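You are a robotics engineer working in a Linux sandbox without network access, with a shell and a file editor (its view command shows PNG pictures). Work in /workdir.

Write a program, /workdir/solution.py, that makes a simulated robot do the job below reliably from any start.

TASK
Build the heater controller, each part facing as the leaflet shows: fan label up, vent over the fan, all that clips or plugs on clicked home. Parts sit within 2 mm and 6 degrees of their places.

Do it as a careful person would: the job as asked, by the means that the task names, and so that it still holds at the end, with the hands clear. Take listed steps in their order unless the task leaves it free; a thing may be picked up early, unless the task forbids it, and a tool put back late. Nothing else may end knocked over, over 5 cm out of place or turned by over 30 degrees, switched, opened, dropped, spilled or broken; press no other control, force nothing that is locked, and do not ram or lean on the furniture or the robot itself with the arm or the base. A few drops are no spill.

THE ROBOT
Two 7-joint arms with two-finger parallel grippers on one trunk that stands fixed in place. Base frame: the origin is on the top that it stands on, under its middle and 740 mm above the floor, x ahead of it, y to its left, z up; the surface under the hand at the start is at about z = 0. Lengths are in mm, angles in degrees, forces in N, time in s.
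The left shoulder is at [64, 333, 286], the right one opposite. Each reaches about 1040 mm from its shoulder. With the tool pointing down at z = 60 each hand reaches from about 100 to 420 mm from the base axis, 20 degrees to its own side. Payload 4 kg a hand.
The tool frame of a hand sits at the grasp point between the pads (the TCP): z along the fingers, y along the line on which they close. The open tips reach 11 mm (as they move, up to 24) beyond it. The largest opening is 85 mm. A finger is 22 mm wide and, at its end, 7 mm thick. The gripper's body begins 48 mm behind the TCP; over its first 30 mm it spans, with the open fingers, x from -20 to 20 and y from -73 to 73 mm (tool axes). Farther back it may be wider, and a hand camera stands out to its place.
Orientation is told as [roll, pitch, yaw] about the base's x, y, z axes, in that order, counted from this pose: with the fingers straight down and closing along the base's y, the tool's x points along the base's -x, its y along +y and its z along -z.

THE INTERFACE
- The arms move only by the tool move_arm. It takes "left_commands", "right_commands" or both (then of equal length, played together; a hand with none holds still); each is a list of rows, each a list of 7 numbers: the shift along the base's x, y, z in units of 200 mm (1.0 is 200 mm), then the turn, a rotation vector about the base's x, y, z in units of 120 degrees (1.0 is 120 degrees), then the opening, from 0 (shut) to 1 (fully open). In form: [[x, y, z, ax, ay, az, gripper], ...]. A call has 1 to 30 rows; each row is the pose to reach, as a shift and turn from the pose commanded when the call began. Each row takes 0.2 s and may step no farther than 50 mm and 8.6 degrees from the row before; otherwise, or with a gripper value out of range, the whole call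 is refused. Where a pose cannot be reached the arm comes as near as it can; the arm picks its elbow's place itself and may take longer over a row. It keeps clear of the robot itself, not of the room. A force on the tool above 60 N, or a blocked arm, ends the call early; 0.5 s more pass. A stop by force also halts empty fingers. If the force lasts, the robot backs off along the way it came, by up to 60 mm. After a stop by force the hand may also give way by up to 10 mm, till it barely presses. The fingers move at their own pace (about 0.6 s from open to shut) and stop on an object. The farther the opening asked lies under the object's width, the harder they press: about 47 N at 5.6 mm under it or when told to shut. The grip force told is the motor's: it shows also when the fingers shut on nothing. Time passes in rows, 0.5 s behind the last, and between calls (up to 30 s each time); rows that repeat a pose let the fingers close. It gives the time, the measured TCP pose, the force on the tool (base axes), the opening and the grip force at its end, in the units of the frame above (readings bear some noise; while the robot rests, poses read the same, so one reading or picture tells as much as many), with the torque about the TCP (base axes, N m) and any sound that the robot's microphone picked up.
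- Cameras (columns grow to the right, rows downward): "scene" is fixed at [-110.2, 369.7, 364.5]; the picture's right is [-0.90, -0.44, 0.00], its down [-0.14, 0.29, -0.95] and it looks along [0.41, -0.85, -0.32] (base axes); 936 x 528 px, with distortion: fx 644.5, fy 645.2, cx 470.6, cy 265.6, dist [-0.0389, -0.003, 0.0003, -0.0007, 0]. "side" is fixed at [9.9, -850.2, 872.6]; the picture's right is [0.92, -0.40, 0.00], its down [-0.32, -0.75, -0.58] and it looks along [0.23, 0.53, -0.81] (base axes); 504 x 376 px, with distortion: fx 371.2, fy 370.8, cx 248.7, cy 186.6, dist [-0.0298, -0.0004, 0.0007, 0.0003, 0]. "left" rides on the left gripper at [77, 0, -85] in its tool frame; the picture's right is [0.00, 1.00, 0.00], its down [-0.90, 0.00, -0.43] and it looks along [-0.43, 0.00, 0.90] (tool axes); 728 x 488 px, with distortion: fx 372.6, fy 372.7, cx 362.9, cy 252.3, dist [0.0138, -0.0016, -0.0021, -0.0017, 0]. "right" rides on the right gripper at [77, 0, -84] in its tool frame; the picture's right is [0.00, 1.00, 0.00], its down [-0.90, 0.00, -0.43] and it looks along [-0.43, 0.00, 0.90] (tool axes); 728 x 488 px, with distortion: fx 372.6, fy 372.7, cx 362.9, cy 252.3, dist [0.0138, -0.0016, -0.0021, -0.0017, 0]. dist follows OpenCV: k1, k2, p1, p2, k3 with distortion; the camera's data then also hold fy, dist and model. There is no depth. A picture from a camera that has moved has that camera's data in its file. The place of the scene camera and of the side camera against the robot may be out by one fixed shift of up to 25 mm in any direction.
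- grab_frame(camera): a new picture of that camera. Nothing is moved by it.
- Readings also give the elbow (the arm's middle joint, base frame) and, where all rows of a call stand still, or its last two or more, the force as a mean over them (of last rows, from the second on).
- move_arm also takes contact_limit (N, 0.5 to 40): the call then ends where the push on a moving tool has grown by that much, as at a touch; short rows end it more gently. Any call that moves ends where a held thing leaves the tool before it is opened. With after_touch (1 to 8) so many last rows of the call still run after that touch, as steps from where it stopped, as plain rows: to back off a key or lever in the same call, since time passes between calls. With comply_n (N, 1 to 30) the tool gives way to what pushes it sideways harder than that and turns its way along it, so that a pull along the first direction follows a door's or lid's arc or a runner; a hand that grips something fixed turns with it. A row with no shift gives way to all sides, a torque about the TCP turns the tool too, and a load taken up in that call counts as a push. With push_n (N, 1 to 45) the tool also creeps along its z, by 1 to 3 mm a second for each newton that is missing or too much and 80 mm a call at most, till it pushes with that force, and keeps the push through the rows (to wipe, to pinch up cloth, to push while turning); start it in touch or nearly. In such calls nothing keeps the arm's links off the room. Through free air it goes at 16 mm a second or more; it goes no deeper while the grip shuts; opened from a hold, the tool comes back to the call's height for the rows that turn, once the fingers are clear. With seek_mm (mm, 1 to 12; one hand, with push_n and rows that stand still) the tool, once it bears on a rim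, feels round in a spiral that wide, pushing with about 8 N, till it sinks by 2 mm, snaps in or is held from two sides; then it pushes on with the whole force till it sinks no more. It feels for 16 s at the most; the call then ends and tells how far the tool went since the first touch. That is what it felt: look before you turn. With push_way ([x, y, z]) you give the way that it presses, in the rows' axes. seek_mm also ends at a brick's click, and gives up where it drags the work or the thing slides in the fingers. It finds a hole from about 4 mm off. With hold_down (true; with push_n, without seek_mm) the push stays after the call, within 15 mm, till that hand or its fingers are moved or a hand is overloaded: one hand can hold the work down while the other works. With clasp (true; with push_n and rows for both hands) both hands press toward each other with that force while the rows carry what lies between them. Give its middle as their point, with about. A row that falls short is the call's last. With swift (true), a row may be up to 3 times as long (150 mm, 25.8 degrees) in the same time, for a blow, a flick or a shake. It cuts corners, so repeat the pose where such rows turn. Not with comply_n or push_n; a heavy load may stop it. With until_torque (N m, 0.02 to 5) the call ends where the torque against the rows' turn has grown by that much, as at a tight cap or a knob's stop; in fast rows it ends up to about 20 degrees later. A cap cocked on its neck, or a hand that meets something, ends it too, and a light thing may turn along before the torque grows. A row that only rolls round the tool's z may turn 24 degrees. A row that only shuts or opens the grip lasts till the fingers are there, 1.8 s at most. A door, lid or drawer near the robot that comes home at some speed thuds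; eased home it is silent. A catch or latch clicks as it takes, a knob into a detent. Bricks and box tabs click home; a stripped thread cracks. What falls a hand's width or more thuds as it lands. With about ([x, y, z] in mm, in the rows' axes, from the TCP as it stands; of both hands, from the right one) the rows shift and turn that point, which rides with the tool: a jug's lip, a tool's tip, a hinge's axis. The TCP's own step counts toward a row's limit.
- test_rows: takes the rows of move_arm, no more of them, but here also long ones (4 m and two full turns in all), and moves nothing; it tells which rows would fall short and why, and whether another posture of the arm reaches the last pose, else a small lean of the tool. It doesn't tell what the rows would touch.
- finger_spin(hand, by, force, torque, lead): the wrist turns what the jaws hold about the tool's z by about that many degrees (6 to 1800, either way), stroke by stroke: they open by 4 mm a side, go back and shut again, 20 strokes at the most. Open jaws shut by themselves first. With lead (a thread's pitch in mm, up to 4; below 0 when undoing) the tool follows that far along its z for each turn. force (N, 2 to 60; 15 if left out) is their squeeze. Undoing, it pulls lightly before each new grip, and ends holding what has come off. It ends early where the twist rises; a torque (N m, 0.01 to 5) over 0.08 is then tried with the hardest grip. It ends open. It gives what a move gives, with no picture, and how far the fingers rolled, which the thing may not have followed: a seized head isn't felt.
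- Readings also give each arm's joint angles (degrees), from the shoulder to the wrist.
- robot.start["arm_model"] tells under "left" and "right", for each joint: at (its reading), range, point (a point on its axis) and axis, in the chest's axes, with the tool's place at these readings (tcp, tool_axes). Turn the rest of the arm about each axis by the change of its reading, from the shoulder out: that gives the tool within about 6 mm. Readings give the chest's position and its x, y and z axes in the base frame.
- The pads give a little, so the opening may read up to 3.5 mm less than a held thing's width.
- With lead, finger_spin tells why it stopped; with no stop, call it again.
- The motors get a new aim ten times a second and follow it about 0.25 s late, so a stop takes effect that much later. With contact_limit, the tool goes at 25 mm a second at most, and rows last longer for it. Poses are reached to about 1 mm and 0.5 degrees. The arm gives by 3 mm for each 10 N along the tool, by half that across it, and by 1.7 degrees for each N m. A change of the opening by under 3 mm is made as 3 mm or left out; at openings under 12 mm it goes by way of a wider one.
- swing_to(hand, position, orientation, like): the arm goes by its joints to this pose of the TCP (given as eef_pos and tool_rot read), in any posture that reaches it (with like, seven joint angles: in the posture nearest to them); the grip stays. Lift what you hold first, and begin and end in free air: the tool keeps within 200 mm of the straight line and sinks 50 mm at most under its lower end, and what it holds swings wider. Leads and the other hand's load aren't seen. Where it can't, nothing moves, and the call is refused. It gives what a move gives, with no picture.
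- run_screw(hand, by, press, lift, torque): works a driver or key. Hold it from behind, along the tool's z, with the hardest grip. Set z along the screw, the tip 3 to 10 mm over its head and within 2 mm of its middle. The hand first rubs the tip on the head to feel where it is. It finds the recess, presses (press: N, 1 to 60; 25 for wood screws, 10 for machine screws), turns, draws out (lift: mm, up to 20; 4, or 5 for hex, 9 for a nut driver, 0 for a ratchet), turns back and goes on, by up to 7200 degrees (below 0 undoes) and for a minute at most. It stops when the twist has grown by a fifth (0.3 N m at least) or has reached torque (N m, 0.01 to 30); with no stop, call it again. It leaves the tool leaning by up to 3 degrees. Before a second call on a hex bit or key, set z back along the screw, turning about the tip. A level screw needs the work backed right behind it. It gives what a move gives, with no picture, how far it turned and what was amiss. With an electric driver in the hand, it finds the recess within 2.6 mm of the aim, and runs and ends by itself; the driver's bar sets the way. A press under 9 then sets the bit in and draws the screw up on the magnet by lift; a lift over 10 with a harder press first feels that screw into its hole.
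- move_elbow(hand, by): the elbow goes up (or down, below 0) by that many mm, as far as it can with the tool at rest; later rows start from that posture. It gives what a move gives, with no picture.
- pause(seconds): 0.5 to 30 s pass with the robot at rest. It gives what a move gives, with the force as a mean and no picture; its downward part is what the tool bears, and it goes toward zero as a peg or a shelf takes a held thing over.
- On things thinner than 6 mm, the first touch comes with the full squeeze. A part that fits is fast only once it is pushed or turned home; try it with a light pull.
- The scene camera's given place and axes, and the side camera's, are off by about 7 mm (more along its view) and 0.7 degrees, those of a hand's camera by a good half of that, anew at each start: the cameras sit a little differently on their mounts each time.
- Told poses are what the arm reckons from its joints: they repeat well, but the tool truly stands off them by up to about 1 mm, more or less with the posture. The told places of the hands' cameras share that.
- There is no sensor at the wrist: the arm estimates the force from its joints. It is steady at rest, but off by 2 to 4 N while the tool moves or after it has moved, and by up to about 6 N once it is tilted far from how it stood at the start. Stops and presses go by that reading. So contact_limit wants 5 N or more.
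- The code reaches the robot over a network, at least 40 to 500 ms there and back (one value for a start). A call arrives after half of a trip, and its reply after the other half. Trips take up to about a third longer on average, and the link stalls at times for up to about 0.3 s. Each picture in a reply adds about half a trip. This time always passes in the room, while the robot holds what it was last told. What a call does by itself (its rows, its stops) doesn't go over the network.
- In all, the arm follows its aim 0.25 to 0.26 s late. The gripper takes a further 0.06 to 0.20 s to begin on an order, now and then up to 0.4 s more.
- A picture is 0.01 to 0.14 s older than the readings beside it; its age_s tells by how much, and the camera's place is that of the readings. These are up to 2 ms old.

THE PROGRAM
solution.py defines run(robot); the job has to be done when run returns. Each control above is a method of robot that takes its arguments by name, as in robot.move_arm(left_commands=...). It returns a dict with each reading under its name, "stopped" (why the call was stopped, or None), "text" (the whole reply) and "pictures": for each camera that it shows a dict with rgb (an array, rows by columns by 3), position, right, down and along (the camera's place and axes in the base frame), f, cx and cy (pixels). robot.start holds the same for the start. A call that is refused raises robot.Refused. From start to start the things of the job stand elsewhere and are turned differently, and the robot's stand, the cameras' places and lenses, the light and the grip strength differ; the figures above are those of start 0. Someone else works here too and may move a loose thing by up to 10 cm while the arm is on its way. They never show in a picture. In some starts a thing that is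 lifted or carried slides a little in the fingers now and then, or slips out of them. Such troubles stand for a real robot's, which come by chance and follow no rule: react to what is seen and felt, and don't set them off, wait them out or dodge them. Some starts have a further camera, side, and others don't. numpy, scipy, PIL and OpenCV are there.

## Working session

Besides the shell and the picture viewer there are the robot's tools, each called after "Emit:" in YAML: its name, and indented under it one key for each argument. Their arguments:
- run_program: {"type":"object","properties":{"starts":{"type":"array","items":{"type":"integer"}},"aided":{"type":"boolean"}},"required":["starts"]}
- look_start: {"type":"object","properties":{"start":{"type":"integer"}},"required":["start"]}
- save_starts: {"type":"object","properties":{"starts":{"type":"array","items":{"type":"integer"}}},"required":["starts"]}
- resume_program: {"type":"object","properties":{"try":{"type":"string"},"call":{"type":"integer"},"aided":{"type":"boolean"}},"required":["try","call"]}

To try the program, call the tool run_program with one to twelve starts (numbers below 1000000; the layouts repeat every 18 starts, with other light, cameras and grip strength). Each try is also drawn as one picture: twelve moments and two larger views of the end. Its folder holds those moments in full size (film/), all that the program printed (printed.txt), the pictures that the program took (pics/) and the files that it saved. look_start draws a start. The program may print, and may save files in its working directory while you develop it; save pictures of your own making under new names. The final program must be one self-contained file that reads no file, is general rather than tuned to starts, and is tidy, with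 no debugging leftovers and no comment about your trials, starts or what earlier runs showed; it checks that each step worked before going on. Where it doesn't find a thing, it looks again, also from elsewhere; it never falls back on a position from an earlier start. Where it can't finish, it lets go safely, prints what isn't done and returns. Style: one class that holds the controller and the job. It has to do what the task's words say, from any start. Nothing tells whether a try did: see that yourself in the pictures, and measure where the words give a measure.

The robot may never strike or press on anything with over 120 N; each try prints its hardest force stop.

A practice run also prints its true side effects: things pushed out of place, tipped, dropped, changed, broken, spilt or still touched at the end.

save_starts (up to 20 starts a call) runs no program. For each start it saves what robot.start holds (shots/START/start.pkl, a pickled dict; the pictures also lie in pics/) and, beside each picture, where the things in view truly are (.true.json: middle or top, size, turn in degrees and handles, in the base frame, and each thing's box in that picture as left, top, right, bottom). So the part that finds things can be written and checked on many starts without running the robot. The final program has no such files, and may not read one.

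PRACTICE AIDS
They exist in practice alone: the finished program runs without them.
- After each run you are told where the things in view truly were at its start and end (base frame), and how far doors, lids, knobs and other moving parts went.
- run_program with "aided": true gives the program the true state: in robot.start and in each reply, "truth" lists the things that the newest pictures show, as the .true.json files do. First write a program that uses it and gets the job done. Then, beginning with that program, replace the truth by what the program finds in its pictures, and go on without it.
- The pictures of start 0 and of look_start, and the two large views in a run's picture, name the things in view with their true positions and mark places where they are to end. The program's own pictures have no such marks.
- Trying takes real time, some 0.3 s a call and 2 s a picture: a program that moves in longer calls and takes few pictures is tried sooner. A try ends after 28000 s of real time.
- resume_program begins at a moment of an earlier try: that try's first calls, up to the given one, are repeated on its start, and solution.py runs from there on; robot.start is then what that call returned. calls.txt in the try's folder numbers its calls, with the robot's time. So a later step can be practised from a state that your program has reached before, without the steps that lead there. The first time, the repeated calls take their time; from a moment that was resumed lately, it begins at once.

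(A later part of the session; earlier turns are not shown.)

```bash
cd /workdir && sed -n 1,400p dev/p_job.py
```

```text
# ---------------------------------------------------------------- the job

HANDS = ('left', 'right')
SEAT_TILTS = (0, 6, -6, 12, -12, 18, -18, 25, -25, 32, -32)
PICK_TILTS = SEAT_TILTS + (39, -39, 45, -45, 51, 57)
CRAMPED = (np.inf, 3.0, 1.2, 0.3, 0.0)
LOOK_HEIGHT, HOVER = 45.0, 38.0
KIT_RADIUS = 470.0
WITH_HEIGHT = np.eye(6)[[0, 1, 2, 5]]
# Where to aim, along and across the fingers, when a part does not go in at once.
PROBES = [(0, 0), (0.9, 0), (-0.9, 0), (0, 0.9), (0, -0.9), (1.8, 0), (-1.8, 0)]
# Forces: a part rests in its seat; it is stuck on the rim; the fingers still hold it; the firmest press.
SEATED, STUCK, HELD, FIRM = 9.0, 16.0, 26.0, 49.0


class Builder:
    """Builds the heater controller. A step that goes wrong raises RuntimeError."""

    def __init__(self, robot):
        self.robot, self.state = robot, robot.start
        self.grip = dict.fromkeys(HANDS, 85.0)
        self.mount = {hand: inverse(self.tool(hand)) @ told_camera(robot.start['pictures'][hand]) for hand in HANDS}
        self.white = dict.fromkeys(HANDS)
        self.parked = set()
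        self.things, self.fixtures = [], []
        self.last_seen, self.refuted = {}, []
        self.failed, self.dead_ends, self.blocked, self.reviewed = [], [], 0, False
        self.ground = self.on_bench = self.held = None

    # ---- moving

    def tool(self, hand):
        R = Rotation.from_euler('xyz', self.state[hand + '_tool_rot'], degrees=True).as_matrix()
        return pose(R, self.state[hand + '_eef_pos']) @ DOWN

    def force(self, hand):
        return np.array(self.state[hand + '_force'], float)

    def rows(self, hand, poses):
        start, rows, last = self.tool(hand), [], np.zeros(3)
        for P in poses:
            vector = rotation_vector(P @ inverse(start))
            other_way = vector * (1 - 360 / max(np.linalg.norm(vector), 1e-9))
            last = min((vector, other_way), key=lambda v, last=last: np.linalg.norm(v - last))
            rows.append([*((P[:3, 3] - start[:3, 3]) / 200).tolist(), *(last / 120).tolist(), self.grip[hand] / 85])
        return {hand + '_commands': rows}

    def play(self, hand, poses, **options):
        """Move through poses; tells whether nothing stopped the arm."""
        self.parked.discard(hand)
        poses = [P for ends in zip([self.tool(hand)] + poses, poses) for P in line(*ends, 48)]
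        for first in range(0, len(poses), 20):
            self.state = self.robot.move_arm(**self.rows(hand, poses[first:first + 20]), **options)
            if self.state['stopped']:
                return False
        return True

    def follow(self, hand, poses, **options):
        """Move through poses that have to be reached."""
        for _ in range(2):
            if not self.play(hand, poses, **options):
                raise RuntimeError(f'the {hand} arm was stopped: {self.state["stopped"]}')
            distance, angle = apart(self.tool(hand), poses[-1])
            if distance < 3 and angle < 2:
                return
            if distance > 20 or angle > 7:
                break
            poses = poses[-1:] * 2
        raise RuntimeError(f'the {hand} arm fell short')

    def glide(self, hand, goal, exact=False, **options):
        """Move straight to a pose; if exact, take out what error is left."""
        self.follow(hand, line(self.tool(hand), goal) + [goal] * 2 * exact, **options)
        for _ in range(3 * exact):
            if np.linalg.norm((self.tool(hand) - goal)[:2, 3]) > 0.35 or apart(self.tool(hand), goal)[1] > 0.3:
                self.follow(hand, [goal] * 3)

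    def set_grip(self, hand, opening):
        self.grip[hand] = float(np.clip(opening, 0, 85))
        self.play(hand, [self.tool(hand)] * 3)

    def from_other_arm(self, hand, P):
        """How far a hand at P is from the other arm as that stands."""
        other = HANDS[hand == 'left']
        joints = [SHOULDERS[other], self.state[other + '_elbow'], *apply(self.tool(other), [(0, 0, -WRIST), (0, 0, 0)])]
        middles = np.concatenate([np.linspace(*ends, 12) for ends in zip(joints, joints[1:])])
        radii = np.repeat([60, 60, 125], 12)
        return (cdist(apply(P, hand_points(50)[::4]), middles[2:]) - radii[2:]).min()

    def can_follow(self, hand, poses):
        if min(self.from_other_arm(hand, P) for P in poses) < min(0, self.from_other_arm(hand, self.tool(hand)) - 5):
            return False
        picks = np.unique(np.linspace(0, len(poses) - 1, 30).round().astype(int))
        try:
            reply = self.robot.test_rows(**self.rows(hand, [poses[k] for k in picks]))
        except self.robot.Refused:
            return False
        return hand + ' hand would fall short' not in reply

    def scene(self, *without):
        """The known things that stand somewhere, as models with their poses."""
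        return [(t.kind.solids, t.T) for t in self.things if not any(t is other for other in without)] + self.fixtures

    def maps(self, *without):
        return terrain(self.ground, self.scene(*without) + [(POSTS, np.eye(4))])

    def ways_to(self, hand, goal, opening):
        points = hand_points(round(max(self.state[hand + '_finger_gap'], opening)))
        if self.held and self.held.hand == hand:
            points = np.r_[points, apply(self.held.T, part_points(self.held.name))]
        return routes(hand, self.tool(hand), goal, points, self.maps())

    def has_drifted(self, hand):
        """Whether an elbow is no longer over the line from the shoulder to the wrist."""
        aside = turn('z', heading(wrist_of(hand, self.tool(hand))[0]))[:3, 1]
        return (abs(aside @ (self.state[hand + '_elbow'] - SHOULDERS[hand])) > 70
                or abs(self.state[hand + '_joint angles'][2]) > 45)

    def raise_elbow(self, hand):
        if self.has_drifted(hand):
            self.state = self.robot.move_elbow(hand=hand, by=150)

    def is_twisted(self, hand):
        joints = self.state[hand + '_joint angles']
        return joints[1] < 0 or abs(joints[2]) > 75 or abs(joints[4]) > 115

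    def untwist(self, hand):
        """Swing an arm, high over the bench, into its usual posture with no joint turned round."""
        self.park(HANDS[hand == 'left'])
        start, maps = self.tool(hand), self.maps()
        self.play(hand, line(start, shift(z=max(0, 330 - start[2, 3])) @ start))
        spots = [(azimuth, round_shoulder(hand, radius, azimuth, 350))
                 for azimuth in range(-90, 91, 15) for radius in (430, 370)]
        spots = [(azimuth, position) for azimuth, position in spots if room(maps, position + RING * (280, 280, 0))
                 and self.from_other_arm(hand, stance(position, azimuth + 180)) > 80]
        for azimuth, position in sorted(spots, key=lambda spot: np.linalg.norm(spot[1] - start[:3, 3]))[:8]:
            try:
                self.state = self.robot.swing_to(
                    hand=hand, position=position.tolist(), orientation=[0, 0, wrap(azimuth + 180)],
                    like=[azimuth * (1 if hand == 'right' else -1), 18, 0, 78, 0, 84, 0])
                return
            except self.robot.Refused:
                continue

    def try_travel(self, hand, goal, opening=None):
        """Go to a pose over whatever stands in the way, if the arm can; tells whether it did."""
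        poses = next((way for way in islice(self.ways_to(hand, goal, opening or 0), 6) if self.can_follow(hand, way)), None)
        if not poses:
            return False
        if opening is not None:
            self.grip[hand] = opening
        while poses:
            count = 6 if self.has_drifted(hand) else 20
            self.follow(hand, poses[:count])
            self.raise_elbow(hand)
            poses = poses[count:]
        return True

    def travel(self, hand, goal, opening=None):
        if not self.try_travel(hand, goal, opening):
            raise RuntimeError(f'there is no free way for the {hand} hand')

    def park(self, hand):
        """Take an arm as far out of the other's way as the room allows."""
        roll = np.clip(wrist_of(hand, self.tool(hand))[1], -90, 90)
        for azimuth in () if hand in self.parked else (90, 65, 40, 15, -10, -25, -40, -55):
            azimuth *= 1 if hand == 'left' else -1
            if any(self.try_travel(hand, stance(round_shoulder(hand, radius, azimuth, z), azimuth + 180 + roll))
                   for radius, z in ((460, 230), (380, 230), (400, 345), (320, 200))):
                break
        self.parked.add(hand)

    def push(self, hand, goal, entry, force):
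        """Feel the way down to a pose, press till a snap or a force, and take the load off again.
        Gives the height that is left, whether it snapped, and whether it is stuck on the rim."""
        start, rest = self.tool(hand)[:3, 3], self.force(hand)
        asked, load, height = np.zeros(3), np.zeros(3), start[2] - goal[2, 3]
        touch, snapped, stuck = -np.inf, False, False
        while not snapped and height > -4 and load[2] < (STUCK if stuck else force) and asked[2] > -entry - 70:
            free = load[2] < 3 and 2 < height < entry - 2.5
            step = np.append(0.1 * load[:2] * (np.hypot(*load[:2]) > 3), -min(height + 1, 8) if free else -2.2)
            if not self.play(hand, [shift(*step) @ self.tool(hand)]):
                raise RuntimeError(f'the {hand} arm was stopped: {self.state["stopped"]}')
            asked += step
            load, height = self.force(hand) - rest, self.tool(hand)[2, 3] - goal[2, 3]
            touch = max(touch, height) if load[2] > 2.5 else -np.inf
            snapped = self.heard_snap()
            stuck = not snapped and height > entry - 1.8 > 0 and touch - height < 1.2
            self.trace('step', height, load, self.state.get('heard'))
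        lag = asked - (self.tool(hand)[:3, 3] - start)
        self.play(hand, line(self.tool(hand), shift(*-lag) @ self.tool(hand), 6))
        self.trace('pushed', hand, goal, rest)
        return height, snapped or self.heard_snap(), stuck

    def heard_snap(self):
        return any(sound in str(self.state.get('heard')) for sound in ('snap', 'click'))

    # ---- seeing

    def look(self, hand):
        self.state = self.robot.pause(seconds=0.5)
        picture = self.robot.grab_frame(camera=hand)['pictures'][hand]
        view = make_view(picture, self.tool(hand) @ self.mount[hand], self.white[hand])
        view.hand, view.tool, view.gap = hand, self.tool(hand), self.state[hand + '_finger_gap']
        view.blind = [(POSTS, np.eye(4)), (np.r_[finger_solids(view.gap), KNUCKLES], view.tool)]
        if self.held:
            view.blind.append((self.held.kind.solids, self.tool(self.held.hand) @ self.held.T))
        self.white[hand] = view.white
        return view

    def survey(self):
        """Look all round with both hands, find the parts, and learn the cameras and the ground."""
        views = []
        for hand in HANDS:
            start = self.tool(hand)
            out = start[:3, 3] - SHOULDERS[hand]
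            self.glide(hand, pose(start[:3, :3], round_shoulder(hand, np.clip(np.hypot(*out[:2]), 370, 430), heading(out), 370)))
        for hand in HANDS:
            start = self.tool(hand)
            side = np.copysign(1, self.state[hand + '_joint angles'][6] * (1 if hand == 'right' else -1))
            for roll in (135, 45, -45, -135):
                self.glide(hand, stance(start[:3, 3], heading(wrist_of(hand, start)[0]) + 180 + side * roll))
                views.append(self.look(hand))
        # Close neighbours are told apart only once the cameras are known, so this is done twice.
        for _ in range(2):
            self.take_stock(sight_things(views, KINDS))
            for hand in HANDS:
                self.mount[hand] = adjust(self.things, [v for v in views if v.hand == hand], self.mount[hand])
        self.ground, self.on_bench = foreign_heights(views, self.scene())

    def take_stock(self, found):
        """Keep the likeliest things of each kind, as many as the job needs."""
        self.things = [t for t in found if t.name == 'base'][:1]
        found = sorted((t for t in found if self.credit(t) > 0.45), key=self.credit, reverse=True)
        self.things = [t for name, kind in KINDS.items() for t in [t for t in found if t.name == name][:kind.count]]
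        for thing in self.things:
            thing.doubtful = self.credit(thing) < 0.52
        self.trace('extra', found)

    def credit(self, thing):
        """How much a sighting counts: less far from the base, where other work lies, or if it was false before."""
        middle = middle_of(thing.kind.solids, thing.T)
        far = max([np.linalg.norm(middle - base.T[:3, 3]) - KIT_RADIUS for base in self.known('base')] + [0])
        if np.linalg.norm(middle[:2] - self.last_seen.get(thing.name, np.full(3, np.inf))[:2]) < 150:
            far = 0
        refuted = sum(name == thing.name and np.linalg.norm(middle - place) < 25 for name, place in self.refuted)
        return thing.score - min(far / 200, 0.3) - (refuted > 1)

    def known(self, name):
        return [t for t in self.things if t.name == name]

    def loose(self, name):
        return [t for t in self.things if t.name == name and not t.seat]

    def seated(self, name=None):
        return [t for t in self.things if t.seat and name in (None, t.name)]

    def forget(self, thing):
        self.things = [t for t in self.things if t is not thing]
        self.last_seen[thing.name] = thing.T[:3, 3]

    def is_on_work(self, thing):
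        base = self.seated('base')[0]
        middle = apply(inverse(base.T), middle_of(thing.kind.solids, thing.T))
        return (np.abs(middle) < bounds(base.kind.solids)[1])[:2].all()

    def assembly(self):
        """What is built so far, as one model in the frame of the controller's base."""
        frame = inverse(self.seated('base')[0].T)
        return np.concatenate([t.kind.solids + np.r_[(frame @ t.T)[:3, 3], np.zeros(5)] for t in self.seated()])

    def move_assembly(self, T):
        motion = T @ np.linalg.inv(self.seated('base')[0].T)
        for thing in self.seated():
            thing.T = motion @ thing.T

    def refit(self, thing, view):
        """Measure a loose part near where it is expected; tells whether it is there."""
        free = ON_BENCH[:2] if thing.kind.turns == ROUND and abs(thing.T[2, 2]) > 0.9 else ON_BENCH
        score, T = locate(view, thing.kind.solids, thing.T, self.scene(thing), free)
        self.trace('refit', thing.name, view, thing.kind.solids, thing.T, T, self.scene(thing), score)
        there = score > (0.2 if thing.inspected else 0.4)
        if there:
            thing.T = T
        return there

    def refit_assembly(self, view, host='base'):
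        """Measure what is built, and then the host of the next part; tells whether it is there."""
        solids, base, others = self.assembly(), self.seated('base')[0], self.scene(*self.seated())
        score, T = locate(view, solids, base.T, others)
        raised, _ = refine([view], solids, T, others, (2.5, 2), WITH_HEIGHT)
        self.trace('refit', 'assembly', view, solids, base.T, raised, others, score)
        if score < (0.26 if np.less(apart(T, base.T), 2.5).all() else 0.4):
            return False
        self.move_assembly(raised if abs(raised[2, 3]) < 2 else T)
        for thing in self.seated(host) if host != 'base' else ():
            T, quality = refine([view], thing.kind.solids, thing.T, self.scene(thing), (2.5, 2))
            self.trace('refit', host, view, thing.kind.solids, thing.T, T, self.scene(thing), quality)
            if quality > 0.4 and apart(T, thing.T)[0] < 1.2:
                thing.T = T
        return True

    def is_foreign(self, point):
        i, j = cells(point)
        return self.ground[i, j] > 0 or not self.on_bench[i // 4, j // 4]

    def notice(self, view):
        """Take note of parts that lie where none was known; tells whether there are any."""
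        names = [name for name, kind in KINDS.items() if len(self.seated(name)) < kind.count]
        found = [t for t in sight_things([view], names, self.scene(), True, self.is_foreign) if self.credit(t) > 0.5]
        self.things += found
        self.trace('noticed', found, view)
        return bool(found)

    def look_at(self, point, height, used):
        """A picture of a place from above, with the hand turned unlike the used yaws; or None."""
        choices = []
        for hand in [self.held.hand] if self.held else HANDS:
            for yaw in range(0, 360, 20):
                for back in (30, 90, 150) if all(abs(wrap(yaw - other)) > 70 for other in used) else ():
                    P = stance((*point[:2], height), yaw) @ shift(back)
                    cost = (strain(hand, P) + back / 60 + 2 * (hand in self.parked) + 5 * self.is_twisted(hand)
                            + abs(wrist_of(hand, P)[1] - wrist_of(hand, self.tool(hand))[1]) / 200)
                    choices.append((cost, hand, yaw, P))
        maps = self.maps()
        choices = [c for c in choices if np.isfinite(c[0]) and room(maps, apply(c[3], hand_points(85)), 12) > 2]
        for _, hand, yaw, P in sorted(choices, key=lambda c: c[0])[:8]:
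            self.park(HANDS[hand == 'left'])
            if self.try_travel(hand, P, None if self.held else 85.0):
                used.append(yaw)
                return self.look(hand)
        return None

    def views_round(self, point, height):
        """Pictures of a place from several sides, and then of the bench ever farther from it."""
        spots = grid_points(4)[self.on_bench & (self.ground[2::4, 2::4] == 0)]
        spots = spots[np.min([np.linalg.norm((spots - s)[:, :2], axis=1) for s in SHOULDERS.values()], axis=0) < 750]
        spots = spots[np.linalg.norm(spots - point, axis=1).argsort()]
        for count in (3,) + (2,) * 14:
            used = []
            for _ in range(count):
                view = self.look_at(point, height, used)
                if view:
                    yield view
            spots = spots[np.linalg.norm((spots - point)[:, :2], axis=1) > 0.9 * height]
            if not len(spots):
                break
            point, height = spots[0], max(height, 240)

    def inspect(self, thing):
        """Look at a doubtful part from three sides, and settle how it lies or forget it; tells whether it is there."""
        solids, used = thing.kind.solids, []
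        middle = middle_of(solids, thing.T)
        height = middle[2] + 75 + size_of(solids).max() / 2
        views = [self.look_at(middle, height + lift, used) for lift in (0, 0, 0, 70, 70) if len(used) < 3]
        views = [view for view in views if view]
        score, T = identify(views, thing.name, thing.T, self.scene(thing)) if views else (0, None)
        self.trace('inspected', thing, views, score, T)
        if score > 0.42:
            thing.T, thing.doubtful, thing.inspected = T, False, True
            self.ground = cleared(self.ground, solids, T)
        else:
            self.things = [t for t in self.things if t is not thing]
            self.refuted.append((thing.name, middle))
            if thing.name not in self.last_seen:
                self.ground = terrain(self.ground, [(solids, thing.T)])[0]
        return score > 0.42

    def search(self, name):
        """Look for one more part of a kind, first where one was last."""
        count = len(self.known(name))
        start = self.last_seen.get(name, np.mean([t.T[:3, 3] for t in self.things], axis=0))
        for view in self.views_round(start, 150 + size_of(KINDS[name].solids).max() / 2):
            self.notice(view)
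            for thing in self.known(name)[count:]:
                self.inspect(thing)
            if len(self.known(name)) > count:
                return
            for thing in sight_by_colour(view, name, self.scene())[:3]:
                if self.credit(thing) > (0.52 if self.is_foreign(thing.T[:3, 3]) else 0.3):
                    self.trace('noticed', [thing], view)
                    self.things.append(thing)
                    if self.inspect(thing):
                        return
        raise RuntimeError(f'no {name} is to be seen')

    def measure_assembly(self, view, host='base'):
        if not self.refit_assembly(view, host):
            self.search_assembly()
            raise RuntimeError('the base was not where it had been')

    def search_assembly(self):
        model, base = SimpleNamespace(solids=self.assembly()), self.seated('base')[0]
        others = self.scene(*self.seated())
        for view in self.views_round(base.T[:3, 3], 280):
            if self.refit_assembly(view):
                return
            for middle, area in blobs(view, ~view.bench & ~hidden(view, view.blind + others)):
```

```bash
cd /workdir && sed -n 401,790p dev/p_job.py
```

```text
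                score, T = recognise(view, model, middle, area, rests('base'), (), others)
                if score > 0.45:
                    self.move_assembly(T)
                    return
        raise RuntimeError('the base is not to be seen')

    def trace(self, *_):
        pass

    # ---- planning

    @staticmethod
    def options(candidates, maps, caution=1.0):
        """Those of these grasps for which there is room, each with a hand that reaches it, cheapest first."""
        found = []
        for way in candidates:
            strains = [strain(hand, way.P) for hand in HANDS]
            if np.isfinite(min(strains)):
                cost = (caution * CRAMPED[room(maps, apply(way.P, grasp_points(way.width, way.spare)))]
                        + abs(way.tilt) / 40 + abs(way.offset) / 10)
                found += [SimpleNamespace(hand=hand, cost=cost + s, **vars(way))
                          for hand, s in zip(HANDS, strains) if np.isfinite(cost + s)]
        return sorted(found, key=lambda o: o.cost)

    def seat_pose(self, thing, seat):
        return self.seated(thing.kind.host)[0].T @ shift(*seat)

    def plans(self, thing, seat):
        """Ways to take a part to its seat, or to a free spot from where it can go there."""
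        kind, maps = thing.kind, self.maps(thing)
        ends = self.options(grasps(kind, self.seat_pose(thing, seat), SEAT_TILTS), maps, 0.35)
        if not ends:
            return []
        plans = []
        for take in self.options(grasps(kind, thing.T, PICK_TILTS), maps):
            cost = take.cost + 0.5 * (take.hand in self.parked)
            if thing.T[2, 2] > 0.82 and not (thing.name == 'hood' and thing.T[2, 3] > 1):
                for end in ends:
                    spin = end.direction - take.direction
                    if ((end.hand, end.tilt, end.offset) == (take.hand, take.tilt, take.offset)
                            and spin * kind.turns % 360 == 0):
                        turning = abs(wrist_of(end.hand, end.P)[1] - wrist_of(take.hand, take.P)[1]) / 400
                        plans.append(SimpleNamespace(
                            thing=thing, take=take, goal=end.P, spin=spin,
                            cost=cost + end.cost + abs(take.tilt) / 8 + turning + 0.8 * (thing.name in LYING and spin != 0)))
            for roll, up in rolls(take, thing.T):
                wobble = bool(roll) * np.abs(up[:2]) @ size_of(kind.solids)[:2] / 10
                plans.append(SimpleNamespace(
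                    thing=thing, take=take, goal=None, roll=roll, then=ends[0],
                    cost=cost + ends[0].cost + 5 * (2 - up[2]) + wobble + abs(take.tilt + roll - 6) / 40))
        return plans

    def plans_aside(self, thing):
        """Ways to take a part, gripped anyhow, to a free spot."""
        candidates = grasps(thing.kind, thing.T, SEAT_TILTS) if thing.name in WIDE else rough_grasps(thing.kind, thing.T)
        return [SimpleNamespace(thing=thing, take=take, goal=None, roll=0, then=None, cost=take.cost)
                for take in self.options(candidates, self.maps(thing))]

    def free_spots(self, held, tilt, start, maps, then=None):
        """Tool poses that set a part down where there is room to take it again, best first."""
        solids, hand = held.kind.solids, held.hand
        points, heights = grid_points(4), maps[0][2::4, 2::4]
        size = np.linalg.norm(size_of(solids)) / 2
        clear, wide = (4 * CELL * cv2.distanceTransform((self.on_bench & (heights < limit)).astype(np.uint8),
                                                        cv2.DIST_L2, 5) - size for limit in (1, 70))
        merit = np.minimum(clear, 55) / 8 + np.minimum(wide, 150) / 40
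        for user, P in [(hand, start)] + ([(then.hand, then.P)] if then else []):
            out = (points - SHOULDERS[user]).transpose(2, 0, 1)
            merit -= (np.linalg.norm(points - P[:3, 3], axis=2) / 300 + behind_pole(user, out) / 2
                      + np.maximum(np.abs(np.hypot(*out[:2]) - 470) - 140, 0) / 8)
        merit[clear < 12 - 0.3 * size] = -np.inf
        found = [(np.inf, None)]
        for _ in range(10):
            spot = np.unravel_index(merit.argmax(), merit.shape)
            for yaw in range(0, 360, 20):
                P = stance((0, 0, 0), yaw, tilt)
                P = shift(*(points[spot] - middle_of(solids, P @ held.T))[:2]) @ touching_down(P, held)
                cost = (strain(hand, P) + CRAMPED[room(maps, apply(P, grasp_points(held.width)))] - merit[spot]
                        + abs(wrist_of(hand, P)[1] - wrist_of(hand, start)[1]) / 200)
                if cost >= found[-1][0] or room(maps, apply(shift(z=2) @ P @ held.T, part_points(held.name))) < 4:
                    continue
                if any(apart(U, P @ held.T)[0] < 50 and apart(nearest_alike(held.kind, U, P @ held.T), P @ held.T)[1] < 35
                       for U in self.dead_ends + ([start @ held.T] if then else [])):
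                    continue
                if (P @ held.T)[2, 2] < 0.9:
                    cost += min((o.cost for o in self.options(grasps(held.kind, P @ held.T, (-39, 51)), maps)
                                 if any(roll for roll, _ in rolls(o, P @ held.T))), default=np.inf)
                found = sorted(found + [(cost, P)], key=lambda f: f[0])[:8]
            merit[np.linalg.norm(points - points[spot], axis=2) < 40] = -np.inf
        return [P for cost, P in found if np.isfinite(cost)]

    def choose(self, plans):
        """The cheapest of these plans that an arm can really carry out; or None."""
        failed = list(self.failed)
        for plan in sorted(plans, key=lambda p: p.cost):
            thing, take, hand = plan.thing, plan.take, plan.take.hand
            plan.direct = plan.goal is not None
            ends = [take.P] + [plan.goal] * plan.direct
            if len(failed) > 30 or any(
                    (hand, len(ends)) == (other, len(tried)) and all(np.less(apart(A, B), 25).all() for A, B in zip(ends, tried))
                    for other, tried in failed):
                continue
            failed.append((hand, ends))
            maps = self.maps(thing)
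            plan.held = SimpleNamespace(name=thing.name, kind=thing.kind, hand=hand, width=take.width,
                                        T=inverse(take.P) @ thing.T)
            way = next(self.ways_to(hand, shift(z=LOOK_HEIGHT) @ take.P, take.width + take.spare), None)
            if not way:
                continue
            goals = [plan.goal] if plan.direct else self.free_spots(plan.held, take.tilt + plan.roll, take.P, maps, plan.then)
            load = np.r_[hand_points(round(take.width)), apply(plan.held.T, part_points(thing.name))]
            for k, goal in enumerate(goals[:5]):
                carry = next(routes(hand, shift(z=20) @ take.P, shift(z=HOVER) @ goal, load, maps), None)
                if carry:
                    self.park(HANDS[hand == 'left'])
                    if self.can_follow(hand, way + [take.P] * 4 + carry + [goal] * 4):
                        plan.ends, plan.goal, plan.spots = ends, goal, goals[k:]
                        return plan
        return None

    # ---- handling

    def pick(self, plan):
        """Look at the part from close by, and take it if all is as the plan has it."""
        thing, take, held, hand = plan.thing, plan.take, plan.held, plan.take.hand
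        self.travel(hand, shift(z=LOOK_HEIGHT) @ take.P, take.width + take.spare)
        view = self.look(hand)
        there = self.refit(thing, view)
        if not there:
            self.forget(thing)
        P = thing.T @ inverse(held.T)
        if self.notice(view) or not there or np.greater(apart(P, take.P), 7).any():
            return False
        self.glide(hand, shift(z=25) @ P)
        self.glide(hand, P, exact=True, contact_limit=15)
        off = inverse(self.tool(hand)) @ P
        held.T = twist(np.r_[off[:3, 3], rotation_vector(off)] * [1, 0, 1, 0, 1, 0]) @ held.T
        self.set_grip(hand, 0)
        if thing.name == 'board' and thing.T[2, 3] > 6 and 'board' not in self.last_seen:
            self.fixtures.append((BOARD_REST, thing.T))
        self.forget(thing)
        self.held, held.origin = held, [P] * bool(apply(thing.T, corners(thing.kind.solids))[:, 2].min() < 1)
        if not self.is_gripped():
            raise RuntimeError('the fingers did not close on it')
        self.glide(hand, shift(z=20) @ P)
        return True

    def is_gripped(self):
        return -4.5 < self.state[self.held.hand + '_finger_gap'] - self.held.width < 1.5

    def check_hold(self, view):
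        """See that the part is still as the fingers took it."""
        if not self.is_gripped():
            raise RuntimeError('it is no longer in the fingers')
        expected = view.tool @ self.held.T
        T, quality = fit_in_hand(view, self.held.kind.solids, expected, self.scene())
        slide = (T - expected)[:3, 3] @ view.tool[:3, 0]
        self.trace('held', view, T, quality, slide)
        if not -2.4 < slide < 1.5 or quality < 0.22:
            raise RuntimeError('it has slid in the fingers')

    def let_go(self, T, **notes):
        """Open the fingers from a part that stands at T, and rise."""
        held, self.held = self.held, None
        self.things.append(part(held.name, T, hand=held.hand, tool=inverse(T) @ self.tool(held.hand), **notes))
        self.set_grip(held.hand, held.width + SPARE - 2)
        self.glide(held.hand, shift(z=LOOK_HEIGHT) @ self.tool(held.hand))

    def set_down(self, goals, doubtful):
        """Put the held part on the bench, at the first of these tool poses that the arm reaches."""
        held, solids = self.held, self.held.kind.solids
        goal = next((P for P in goals if self.try_travel(held.hand, shift(z=HOVER) @ P)), None)
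        if goal is None:
            raise RuntimeError('there is no free spot for it')
        view = self.look(held.hand)
        self.trace('staged', view)
        if self.notice(view) or not self.is_gripped():
            raise RuntimeError('something lies near the free spot')
        self.glide(held.hand, shift(z=7) @ touching_down(goal, held))
        self.push(held.hand, touching_down(goal, held), 0, 5)
        T = self.tool(held.hand) @ held.T
        self.let_go(resting(solids, squared(T), *middle_of(solids, T)[:2]), doubtful=doubtful)

    def insert(self, plan, seat):
        held, hand, kind = self.held, self.held.hand, self.held.kind
        self.travel(hand, shift(z=HOVER) @ plan.goal)
        for along, across in PROBES:
            view = self.look(hand)
            self.check_hold(view)
            if held.name != 'hood':
                self.measure_assembly(view, kind.host)
            goal = self.seat_pose(held, seat) @ turn('z', plan.spin) @ inverse(held.T)
            goal = shift(*(turn('z', yaw_of(goal))[:2, :2] @ (along, across))) @ goal
            self.glide(hand, shift(z=kind.entry + 8) @ goal, contact_limit=15)
            self.glide(hand, shift(z=kind.entry + 2.5) @ goal, exact=True)
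            self.trace('aim', hand, goal)
            height, snapped, stuck = self.push(hand, goal, kind.entry, HELD if kind.snaps else SEATED)
            if height < -3.5 and not snapped:
                raise RuntimeError('it has missed its seat')
            if not stuck and (kind.snaps or height < 3.5):
                return self.let_go(self.seat_pose(held, seat), seat=seat, clicked=snapped)
            self.glide(hand, shift(z=kind.entry + 14) @ goal)
        raise RuntimeError('it does not go in')

    def reach_top(self, thing, used):
        """Bring the shut fingers over a seated part, clear of its neighbours and turned unlike the used ways."""
        hand, sunk = thing.hand, shift(z=-2.5) @ thing.T
        maps = terrain(self.ground, self.scene(thing) + [(POSTS, np.eye(4)), (thing.kind.solids, shift(z=-1.5) @ sunk)])
        ways = [way for way in self.options(presses(thing.kind, sunk, SEAT_TILTS), maps, 0.35)
                if way.hand == hand and way.direction not in used]
        ways.sort(key=lambda way: way.cost + abs(way.tilt) / 15 + apart(way.P, self.tool(hand))[1] / 150)
        for way in ways[:12]:
            if self.try_travel(hand, shift(z=20) @ way.P):
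                used.append(way.direction)
                return shift(z=2.5) @ way.P
        return None

    def press_home(self, thing):
        """Press on a part with the shut fingers till it snaps, or twice harder than any catch needs."""
        hand, used, height = thing.hand, [], None
        self.set_grip(hand, 0)
        while len(used) < 2 and not thing.clicked:
            goal = self.reach_top(thing, used)
            if goal is None:
                break
            self.glide(hand, shift(z=6) @ goal, exact=True, contact_limit=15)
            height, thing.clicked, _ = self.push(hand, goal, 8, FIRM)
            self.glide(hand, shift(z=35) @ goal)
        if height is None:
            raise RuntimeError('there is no way to press it home')
        if not thing.clicked and abs(height + 1) > 2:
            thing.T, thing.seat, thing.doubtful = shift(z=height) @ thing.T, None, True
            raise RuntimeError('it does not go home')

    def sits_right(self, thing, view):
        solids, others = thing.kind.solids, self.scene(thing)
        T, quality = refine([view], solids, thing.T, others, (6, 3, 2),
                            ON_BENCH[:2] if thing.kind.turns == ROUND else ON_BENCH, True)
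        score = agreement(view, solids, T, others)
        self.trace('seated', thing, view, T, quality, score)
        if thing.name in POCKETED:
            return min(score, quality) > 0.35 and np.less(apart(T, thing.T), (1.4, 3.5)).all()
        return score > 0.35 and np.less(apart(T, thing.T), (3.5, 7)).all()

    def secure(self, thing):
        """See that a part that was put in sits in its seat, and press it home."""
        above = shift(z=LOOK_HEIGHT) @ thing.T @ thing.tool
        if apart(self.tool(thing.hand), above)[0] > 5:
            self.park(HANDS[thing.hand == 'left'])
            self.travel(thing.hand, above, 40.0)
        view = self.look(thing.hand)
        self.measure_assembly(view)
        if not self.sits_right(thing, view) and not thing.clicked:
            self.forget(thing)
            raise RuntimeError('it is not in its seat')
        if thing.kind.snaps and not thing.clicked:
            self.press_home(thing)
        thing.checked = True

    def review(self, view):
        """Tell whether the parts in the pockets still sit right; one that does not show needs a look of its own."""
        pocketed = [t for t in self.seated() if t.name in POCKETED and not self.reviewed]
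        for thing in pocketed:
            shown = share_seen(view, thing.kind.solids, thing.T, self.scene(thing)) > 0.4
            thing.checked = shown and self.sits_right(thing, view)
        self.reviewed = True
        return all(thing.checked for thing in pocketed)

    def recover(self):
        """After trouble: rise, and put down what is still held or note where it was lost."""
        held = self.held
        if held and not self.is_gripped():
            self.held, self.reviewed, self.last_seen[held.name] = None, False, self.tool(held.hand)[:3, 3]
            self.set_grip(held.hand, max(self.state[held.hand + '_finger_gap'] + 4, held.width + 4))
        for hand in HANDS:
            if self.tool(hand)[2, 3] < 100:
                self.play(hand, line(self.tool(hand), shift(z=40) @ self.tool(hand)))
            self.raise_elbow(hand)
        if self.held:
            start = self.tool(held.hand)
            upright = squared(start @ held.T) @ inverse(held.T)
            self.set_down(self.free_spots(held, tilt_of(upright), start, self.maps()) + held.origin, doubtful=True)

    def bring(self, name, seat):
        """Take a part to its seat, or one step nearer to that."""
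        for hand in filter(self.is_twisted, HANDS):
            self.untwist(hand)
        for thing in self.loose(name):
            if thing.doubtful:
                self.inspect(thing)
        if len(self.known(name)) < KINDS[name].count:
            self.search(name)
        # A part that has fallen onto the work goes first, before others hem it in.
        things = [t for t in self.loose(name) if self.is_on_work(t)] or self.loose(name)
        plan = self.choose(p for thing in things for p in self.plans(thing, seat)) or self.make_room(things)
        hand = plan.take.hand
        self.trace('plan', plan)
        if name == 'hood' and plan.direct:
            # The hood will hide the base and all that is on it from the camera.
            self.travel(hand, shift(z=HOVER) @ plan.goal, 85.0)
            view = self.look(hand)
            self.measure_assembly(view)
            if not self.review(view):
                return None
        self.failed.append((hand, plan.ends))
        if not self.pick(plan):
            return self.failed.pop()
        if plan.direct:
            return self.insert(plan, seat)
        if not plan.roll:
            self.dead_ends.append(plan.thing.T)
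        return self.set_down(plan.spots, doubtful=plan.roll != 0 and name not in LYING)

    def make_room(self, things):
        """Where there is no way to bring any of these parts: give a plan that moves one or a neighbour aside,
        or, every other time, start afresh with both arms and with what is doubtful."""
        self.failed, self.blocked = [], self.blocked + 1
        if self.blocked % 2:
            loose = [t for t in self.things if not t.seat and not t.doubtful]
            own = np.concatenate([apply(t.T, part_points(t.name)) for t in things])
            gaps = [cdist(apply(t.T, part_points(t.name)), own).min() for t in loose]
            for gap, thing in sorted(zip(gaps, loose), key=lambda pair: pair[0]):
                plan = gap < 40 and self.choose(self.plans_aside(thing))
                if plan:
                    return plan
        for hand in HANDS:
            self.untwist(hand)
        for thing in things + [t for t in self.things if t.doubtful]:
            self.inspect(thing)
        raise RuntimeError('there is no way to take it there')

    def open_seats(self):
        """The seats that are still to be filled, in the leaflet's order."""
        return [(name, seat) for name, kind in KINDS.items() for seat in kind.seats
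                if not any(t.seat == seat and t.checked for t in self.seated(name))]

    def fit(self, name, seat):
        """Work on a seat till it is filled or an earlier one needs attention."""
        trouble, troubles = None, []
        self.failed, self.dead_ends, self.blocked = [], [], 0
        for _ in range(30):
            try:
                if trouble:
                    self.recover()
                    trouble = None
                placed = [t for t in self.seated(name) if t.seat == seat]
                self.secure(placed[0]) if placed else self.bring(name, seat)
                if self.open_seats()[:1] != [(name, seat)]:
                    return
            except (RuntimeError, ValueError, self.robot.Refused) as error:
                trouble = str(error)
                self.trace('TROUBLE', error)
                troubles.append(trouble)
                if troubles.count(trouble) > 4:
                    break
        raise RuntimeError(f'the {name}: {trouble or "it keeps getting away"}')

    def build(self):
        self.survey()
        if not self.known('base'):
            self.search('base')
        self.known('base')[0].seat = (0, 0, 0)
        while self.open_seats():
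            self.fit(*self.open_seats()[0])

    def stand_back(self):
        """Put down what is still held, and take both hands clear."""
        for step in (self.recover, self.release, lambda: self.park('left'), lambda: self.park('right')):
            with suppress(RuntimeError, ValueError, self.robot.Refused):
                step()

    def release(self):
        """Lower a part for which no free spot was found onto what is under it, and let go."""
        if self.held:
            start = self.tool(self.held.hand)
            self.play(self.held.hand, line(start, touching_down(start, self.held)), contact_limit=6)
            self.let_go(self.tool(self.held.hand) @ self.held.T)


def run(robot):
    builder = Builder(robot)
    try:
        builder.build()
    except (RuntimeError, ValueError, robot.Refused) as error:
        print(f'Stopped: {error}. Not fitted: {", ".join(name for name, _ in builder.open_seats())}.')
    builder.stand_back()
```

```bash
cd /workdir && cat dev/tail.py dev/build.py dev/ed.py dev/sum.py dev/dry.py
```

```text
RESUME=None
LIMIT=7500
DROPS={}
import os, pickle, traceback, time as _time, builtins
np.set_printoptions(suppress=True, precision=2, linewidth=200)
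_log=open('log.txt','w')
def log(*a): builtins.print(*a,file=_log,flush=True)
print=log
def _draw(v,solids,T,others,size=420,pad=25,shaded=False):
    c=project(v,apply(T,corners(solids))); lo=np.clip(c.min(0)-pad,0,v.size-20).astype(int); hi=np.clip(c.max(0)+pad,lo+19,v.size).astype(int)
    s=size/max(hi-lo)
    im=cv2.resize(np.clip(v.rgb[lo[1]:hi[1],lo[0]:hi[0]],0,255).astype(np.uint8),None,fx=s,fy=s,interpolation=cv2.INTER_CUBIC)
    try:
        e=predict_edges(v,solids,T,others,seen_shades(v,solids,T,others) if shaded else SHADES); at=project(v,apply(T,e.points)); match_edges(e,T,2.5); er=edge_error(e,T)
        for p,w,r in zip(at,e.weight,er):
            q=(p-lo+.5)*s-.5; cv2.circle(im,(int(q[0]*16),int(q[1]*16)),16,(0,255,255) if w>.5 and abs(r)<.7 else (255,0,255),-1,cv2.LINE_AA,4)
    except Exception: pass
    return im
def x6(D): return np.r_[D[:3,3],rotation_vector(D)]
class Spy:
    def __init__(s,r): s.r=r; s.start=r.start; s.Refused=r.Refused; s.n=0; s.pic=None; s.fails=0
    def __getattr__(s,k):
        f=getattr(s.r,k)
        def g(**kw):
            if _time.time()-T0>LIMIT: raise TimeoutError('dev limit')
            s.n+=1; r=f(**kw)
            if k=='move_elbow': log(f'   elbow {kw["hand"]} t={r["t"]}',r[kw['hand']+'_joint angles'])
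            if k=='grab_frame': s.pic=r['pictures'][kw['camera']]
            if k=='test_rows' and 'fall short' in ' '.join(r):
                s.fails=getattr(s,'fails',0)+1
                if s.fails<12: log('   test_rows:',r['text'][:200].replace('\n',' ').replace('(1 is at the shoulder)',''))
            if k=='move_arm':
                h='left' if 'left_commands' in kw else 'right'; o={a:b for a,b in kw.items() if 'commands' not in a}
                extra={a:b for a,b in r.items() if not a.startswith(('left','right','chest')) and a not in('text','pictures','stopped','t','truth')}
                extra.pop('heard',0) if getattr(s,'quiet',0) else 0
                if r['stopped'] or extra or 'push_n' in o or 'out of reach' in r['text']:
                    log(f'   #{s.n} t={r["t"]}',o,r[h+'_eef_pos'],'F',r[h+'_force'],'gap',r[h+'_finger_gap'],'STOP:',str(r['stopped'])[:110],extra.get('heard',''),('SHORT',r[h+'_joint angles']) if 'out of reach' in r['text'] else '')
            return r
        return g
def slim(t): return SimpleNamespace(**{k:v for k,v in vars(t).items() if k not in('kind','sightings')})
class Dev(Builder):
    k=0; steps=[]; done=0; skip=0
    def look(self,hand):
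        v=super().look(hand); Dev.k+=1; v.k=Dev.k
        p=dict(self.robot.pic); p['rgb']=cv2.imencode('.png',p['rgb'])[1]
        pickle.dump(dict(pic=p,state={k:x for k,x in self.state.items() if k not in('pictures','arm_model')},hand=hand,mount=self.mount,white=v.white,fixtures=self.fixtures,
            things=[(t.name,t.T,t.seat) for t in self.things],held=self.held and (self.held.name,self.held.T,self.held.width)),open(f'v{v.k:03d}.pkl','wb'))
        return v
    def survey(self):
        if RESUME:
            d=pickle.load(open(RESUME,'rb')); self.ground,self.on_bench=pickle.load(open(os.path.dirname(RESUME)+'/ground.pkl','rb')); vars(self).update(d)
            for t in self.things: t.kind=KINDS[t.name]
        else:
            super().survey()
            log('survey',' '.join(f'{t.name[:3]}{t.score:.2f}'+'?'*int(t.doubtful) for t in self.things)); log({h:x6(inverse(twist(np.r_[77,0,-84.5,-19.983,-20.003,88.43]))@m) for h,m in self.mount.items()})
        pickle.dump((self.ground,self.on_bench),open('ground.pkl','wb'))
    if RESUME:
        def __init__(self,robot):
            self.robot,self.state=robot,robot.pause(seconds=.5); self.held=None
    def fit(self,name,seat):
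        d={k:v for k,v in vars(self).items() if k not in('robot','state','ground','on_bench','things')}; d['things']=[slim(t) for t in self.things]
        pickle.dump(d,open(f's{self.robot.n:04d}.pkl','wb')); log(f'== {name} #{self.robot.n} t={self.state["t"]} real={_time.time()-T0:.0f}')
        try: super().fit(name,seat)
        except RuntimeError as e:
            if not DROPS: raise
            log('GAVE UP Error',e); Dev.given.append((name,seat)); self.stand_back()
    given=[]
    def open_seats(self): return [s for s in super().open_seats() if s not in Dev.given]
    def untwist(self,hand):
        q=self.state[hand+'_joint angles']; super().untwist(hand); log('  UNTWIST',hand,q,self.state[hand+'_joint angles'])
    def follow(self,hand,poses,**o):
        h=self.held
        if h and DROPS.get(h.name) and len(poses)>7 and not o and not getattr(self,'nodrop',0):
            DROPS[h.name]-=1; k=int(RNG.integers(3,min(len(poses)-1,16))); kw=self.rows(hand,poses[:k+2])
            for r in kw[hand+'_commands'][k-1:]: r[6]=min(1,(h.width+12)/85)
            self.state=self.robot.move_arm(**kw); self.play(hand,[self.tool(hand)]*4); log(f'  INJECT left the tool row {k}/{len(poses)}',self.tool(hand)[:3,3].round()); raise RuntimeError('injected')
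        return super().follow(hand,poses,**o)
    def recover(self):
        self.nodrop=1
        try: super().recover()
        finally: self.nodrop=0
    def push(self,*a):
        self.robot.quiet=1
        try: return super().push(*a)
        finally: self.robot.quiet=0
    def save(self,tag,v,solids,T,others): cv2.imwrite(f'o{v.k:03d}_{tag}.png',_draw(v,solids,T,others,shaded=tag in('held','seated'))[...,::-1])
    def trace(self,what,*a):
        if what=='refit':
            name,v,solids,T0,T,others,s=a; log(f'  v{v.k} refit {name} s={s:.2f} d',T[:3,3]-T0[:3,3],round(float(rotation_vector(T@inverse(T0))[2]),2),'z',T[2,3].round(2)); self.save(name,v,solids,T,others)
        elif what=='plan':
            p=a[0]; t=p.take; log(f' PLAN #{self.robot.n} {p.thing.name} {t.hand} dir={t.direction} tilt={t.tilt} cost={p.cost:.1f}','direct spin %d'%p.spin if p.direct else 'stage roll %d'%p.roll,t.P[:3,3].round(),'->',p.goal[:3,3].round())
        elif what=='noticed':
            for t in a[0]: log(f'  v{a[1].k} NOTICED {t.name} {t.score:.2f}',t.T[:3,3].round(),'up',t.T[2,:3].round(1)); self.save('noticed',a[1],t.kind.solids,t.T,self.scene(t))
        elif what=='inspected':
            th,vs,sc,T=a; vs=[v for v in vs if v]; log(f'  v{Dev.k} INSPECT {th.name} {sc:.2f} views {len(vs)}',*(() if T is None else (T[:3,3].round(),'up',T[2,:3].round(2),'was',th.T[2,:3].round(1))))
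            for v in vs: self.save('insp',v,th.kind.solids,T,self.scene(th))
        elif what=='held':
            v=SimpleNamespace(**vars(a[0])); v.blind=v.blind[:-1]; log(f'  v{v.k} held {self.held.name} slide={a[3]:.1f} q={a[2]:.2f} gap',v.gap); self.save('held',v,self.held.kind.solids,a[1],self.scene())
        elif what=='staged':
            v=SimpleNamespace(**vars(a[0])); T0=v.tool@self.held.T; T,q=fit_in_hand(v,self.held.kind.solids,T0,self.scene()); v.blind=v.blind[:-1]
            log(f'  v{v.k} staged {self.held.name} slide={(T-T0)[:3,3]@v.tool[:3,0]:.1f} q={q:.2f} gap',v.gap); self.save('held',v,self.held.kind.solids,T0,self.scene())
        elif what=='seated':
            th,v,T,q,s=a; log(f'  v{v.k} seated {th.name} q={q:.2f} a={s:.2f}',T[:3,3]-th.T[:3,3],round(float(rotation_vector(T@inverse(th.T))[2]),1)); self.save('seated',v,th.kind.solids,T,self.scene(th))
        elif what=='aim': Dev.steps=[str((self.tool(a[0])-a[1])[:2,3])]
        elif what=='step':
            h,f,heard=a; Dev.steps.append(f'{h:.1f}:{f[2]:.0f}'+('' if np.hypot(*f[:2])<4 else f'({f[0]:.0f},{f[1]:.0f})')+(f'<{heard}>' if heard else ''))
        elif what=='pushed':
            h,g,rest=a; log('  push',*Dev.steps,'| left',(self.tool(h)-g)[:3,3],(self.force(h)-rest).round()); Dev.steps=[]
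        elif what=='extra': log('  runners-up',' '.join(f'{t.name[:3]}{t.score:.2f}@{np.linalg.norm(t.T[:2,3]-self.known("base")[0].T[:2,3]):.0f}' for t in a[0] if t.score>.42 and not any(t is o for o in self.things)))
        elif what=='TROUBLE' and not isinstance(a[0],RuntimeError): log('  TROUBLE',traceback.format_exc())
        else: log(' ',what,*a)
T0=_time.time()
def run(robot):
    b=Dev(Spy(robot))
    global RNG; RNG=np.random.default_rng(int(abs(robot.start['left_eef_pos'][0]*10)))
    try: b.build()
    except Exception: log(traceback.format_exc())
    try: b.stand_back()
    except Exception: log(traceback.format_exc())
    log('END t',b.state['t'],'real',round(_time.time()-T0),'calls',b.robot.n)
import sys
src=''.join(open('/workdir/dev/p_%s.py'%n).read() for n in ('head','parts','vision','find','hand','job'))
for t in sys.argv[1:]:
    if t.endswith('.pkl'): src=src.replace('RESUME=None','RESUME=%r'%('/workdir/'+t))
    elif '=' in t: src=src.replace('DROPS={}','DROPS=dict(%s)'%t)
    else: src+='\n\n'+open('/workdir/dev/%s.py'%t).read()
open('/workdir/solution.py','w').write(src)
def sub(p, *pairs):
    s=open(p).read()
    for a,b in pairs:
        assert s.count(a)==1,(p,s.count(a),a)
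        s=s.replace(a,b)
    open(p,'w').write(s)
def between(p,a,b,new):
    s=open(p).read(); i=s.index(a); j=s.index(b,i) if b else len(s)
    open(p,'w').write(s[:i]+new+s[j:])
import sys,glob,re
for d in sorted(glob.glob(f'/workdir/runs/{sys.argv[1]}_*'),key=lambda d:int(re.findall(r'\d+',d)[-1])):
    out=[]; 
    for l in open(d+'/log.txt'):
        if l.startswith('=='): out.append(' '+l[3:6])
        elif 'PLAN' in l and 'stage' in l: out.append('>')
        elif l.startswith('  push'): out.append('!' if 'snap' in l or 'click' in l else '.')
        elif 'TROUBLE' in l and ('injected' in l or 'left the tool' in l): pass
        elif 'TROUBLE' in l: out.append('[T:'+l.strip()[8:].replace('the ','').replace('it ','')[:46]+']')
        elif 'left the tool' in l: out.append('[DROP]')
        elif 'NOTICED' in l: out.append('[N:'+' '.join(l.split()[0:1]+l.split()[2:4])+']')
        elif 'INSPECT' in l: out.append('[I:'+' '.join(l.split()[0:1]+l.split()[2:4])+']')
        elif 'UNTWIST' in l: out.append('U')
        elif 'SHORT' in l: out.append('[short]')
        elif l.startswith('   elbow'): pass
        elif l.startswith('END') or 'Error' in l and not l.startswith(' '): out.append(' '+l.strip()[:90])
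    s=''.join(out); s=re.sub(r'v\d+ ','',s); out=[re.sub(r'(.{12,}?)\1{2,}',lambda m:m.group(1)+'{x%d}'%(len(m.group(0))//len(m.group(1))),s[:6000])]
    print(d.split('_')[-1],''.join(out)[:int(sys.argv[2]) if len(sys.argv)>2 else 900])
import sys,pickle,time,os
exec(''.join(open('dev/p_%s.py'%n).read() for n in ('head','parts','vision','find','hand','job')))
np.set_printoptions(suppress=True,precision=1)
class Fake:
    class Refused(Exception): pass
    def __init__(s,st): s.start=dict(st); s.st=dict(s.start); s.rows=0
    def test_rows(s,**k): return {}
    def move_arm(s,**k):
        h='left' if 'left_commands' in k else 'right'; rows=np.array(k[h+'_commands']); s.rows+=len(rows)+3
        R=Rotation.from_rotvec(np.r_[[[0,0,0]],rows[:,3:6]]*120,degrees=True)
        assert np.degrees((R[1:]*R[:-1].inv()).magnitude()).max()<8.6 and np.linalg.norm(np.diff(np.r_[[[0,0,0]],rows[:,:3]],axis=0),axis=1).max()<.25
        st=dict(s.st); st[h+'_eef_pos']=np.array(st[h+'_eef_pos'])+rows[-1,:3]*200
        st[h+'_tool_rot']=(R[-1]*Rotation.from_euler('xyz',st[h+'_tool_rot'],degrees=True)).as_euler('xyz',degrees=True); st[h+'_finger_gap']=rows[-1,6]*85; st['stopped']=None
        s.st=st; return st
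class Dry(Builder):
    def survey(s):
        s.ground,free,th=pickle.load(open(f'/tmp/world{s.n}.pkl','rb')); s.on_bench=free
        for h in HANDS: T=s.tool(h); s.follow(h,line(T,stance(T[:3,3],heading(wrist_of(h,T)[0])+300)))
        s.things=[part(n,T) for n,T in th]
    def look(s,h): return None
    def refit(s,*a): return True
    def refit_assembly(s,*a): return True
    def notice(s,*a): return False
    def is_gripped(s): return True
    def secure(s,t):
        if t.kind.snaps and os.environ.get('PRESS'):
            s.set_grip(t.hand,0); u=[]
            for _ in range(2):
                g=s.reach_top(t,u); print('P'+('NONE' if g is None else '%d'%round(tilt_of(g))),end=' ')
                if g is not None: s.glide(t.hand,shift(z=35)@g)
        t.checked=True
    def review(s,v): return True
    def is_twisted(s,h): return False
    def make_room(s,n): raise RuntimeError('no way')
    def raise_elbow(s,*a): pass
    def check_hold(s,*a): pass
    def push(s,hand,goal,*a): s.glide(hand,goal); return 0,True,False
    def park(s,h):
        was=h in s.parked; super().park(h)
        if not was: print(f'[{h[0]}{heading(s.tool(h)[:3,3]-SHOULDERS[h]):.0f}]',end=' ')
    def trace(s,w,*a):
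        if w=='TROUBLE': raise KeyError(a[0])
        if w=='plan':
            p=a[0]; print(f"{p.thing.name[:3]}:{p.take.hand[0]}{p.take.tilt or ''}{'' if p.direct else '>%d'%p.roll}({p.cost:.0f})",end=' ')
import os
if os.environ.get('DBG'):
    def choose(s,plans):
        plans=sorted(plans,key=lambda p:p.cost); r=Builder.choose(s,plans)
        if r and r.thing.name==os.environ['DBG']:
            print('\n  at',r.thing.T[:3,3].round(),'axis',round(heading(r.thing.T[:3,2])),'up',r.thing.T[2,:3].round(),'rank',[p is r for p in plans].index(True),'flips',[(p.take.hand[0],p.take.direction,p.take.tilt,round(p.cost,1),len(getattr(p,'spots',[0]*99))) for p in plans if getattr(p,'roll',0)][:6],'->',(r.goal@r.held.T)[:3,3].round(),round(heading((r.goal@r.held.T)[:3,2])),end=' ')
        return r
    Dry.choose=choose
for n in map(int,sys.argv[1:]):
    t=time.time(); b=Dry(Fake(pickle.load(open(f'shots/{n}/start.pkl','rb')))); b.n=n; print(n,end=': ')
    try: b.build()
    except KeyError as e:
        print('FAIL',e); things,seat=b.last; th=things[0]
        ends=b.options(th.kind,b.seat_pose(th,seat),SEAT_TILTS,b.maps(th)); print('  seat',b.seat_pose(th,seat)[:3,3],[(o.hand[0],o.direction,o.tilt,round(o.cost,1)) for o in ends[:6]])
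        for th in things: print('  ',th.T[:3,3],round(heading(th.T[:3,2])),[(o.hand[0],o.direction,o.tilt,round(o.cost,1)) for o in b.options(th.kind,th.T,PICK_TILTS,b.maps(th)) if th.T[2,2]>.9 or abs(o.tilt)>35][:8])
    print(' sim',round(b.robot.rows*.2),'real',round(time.time()-t))
```

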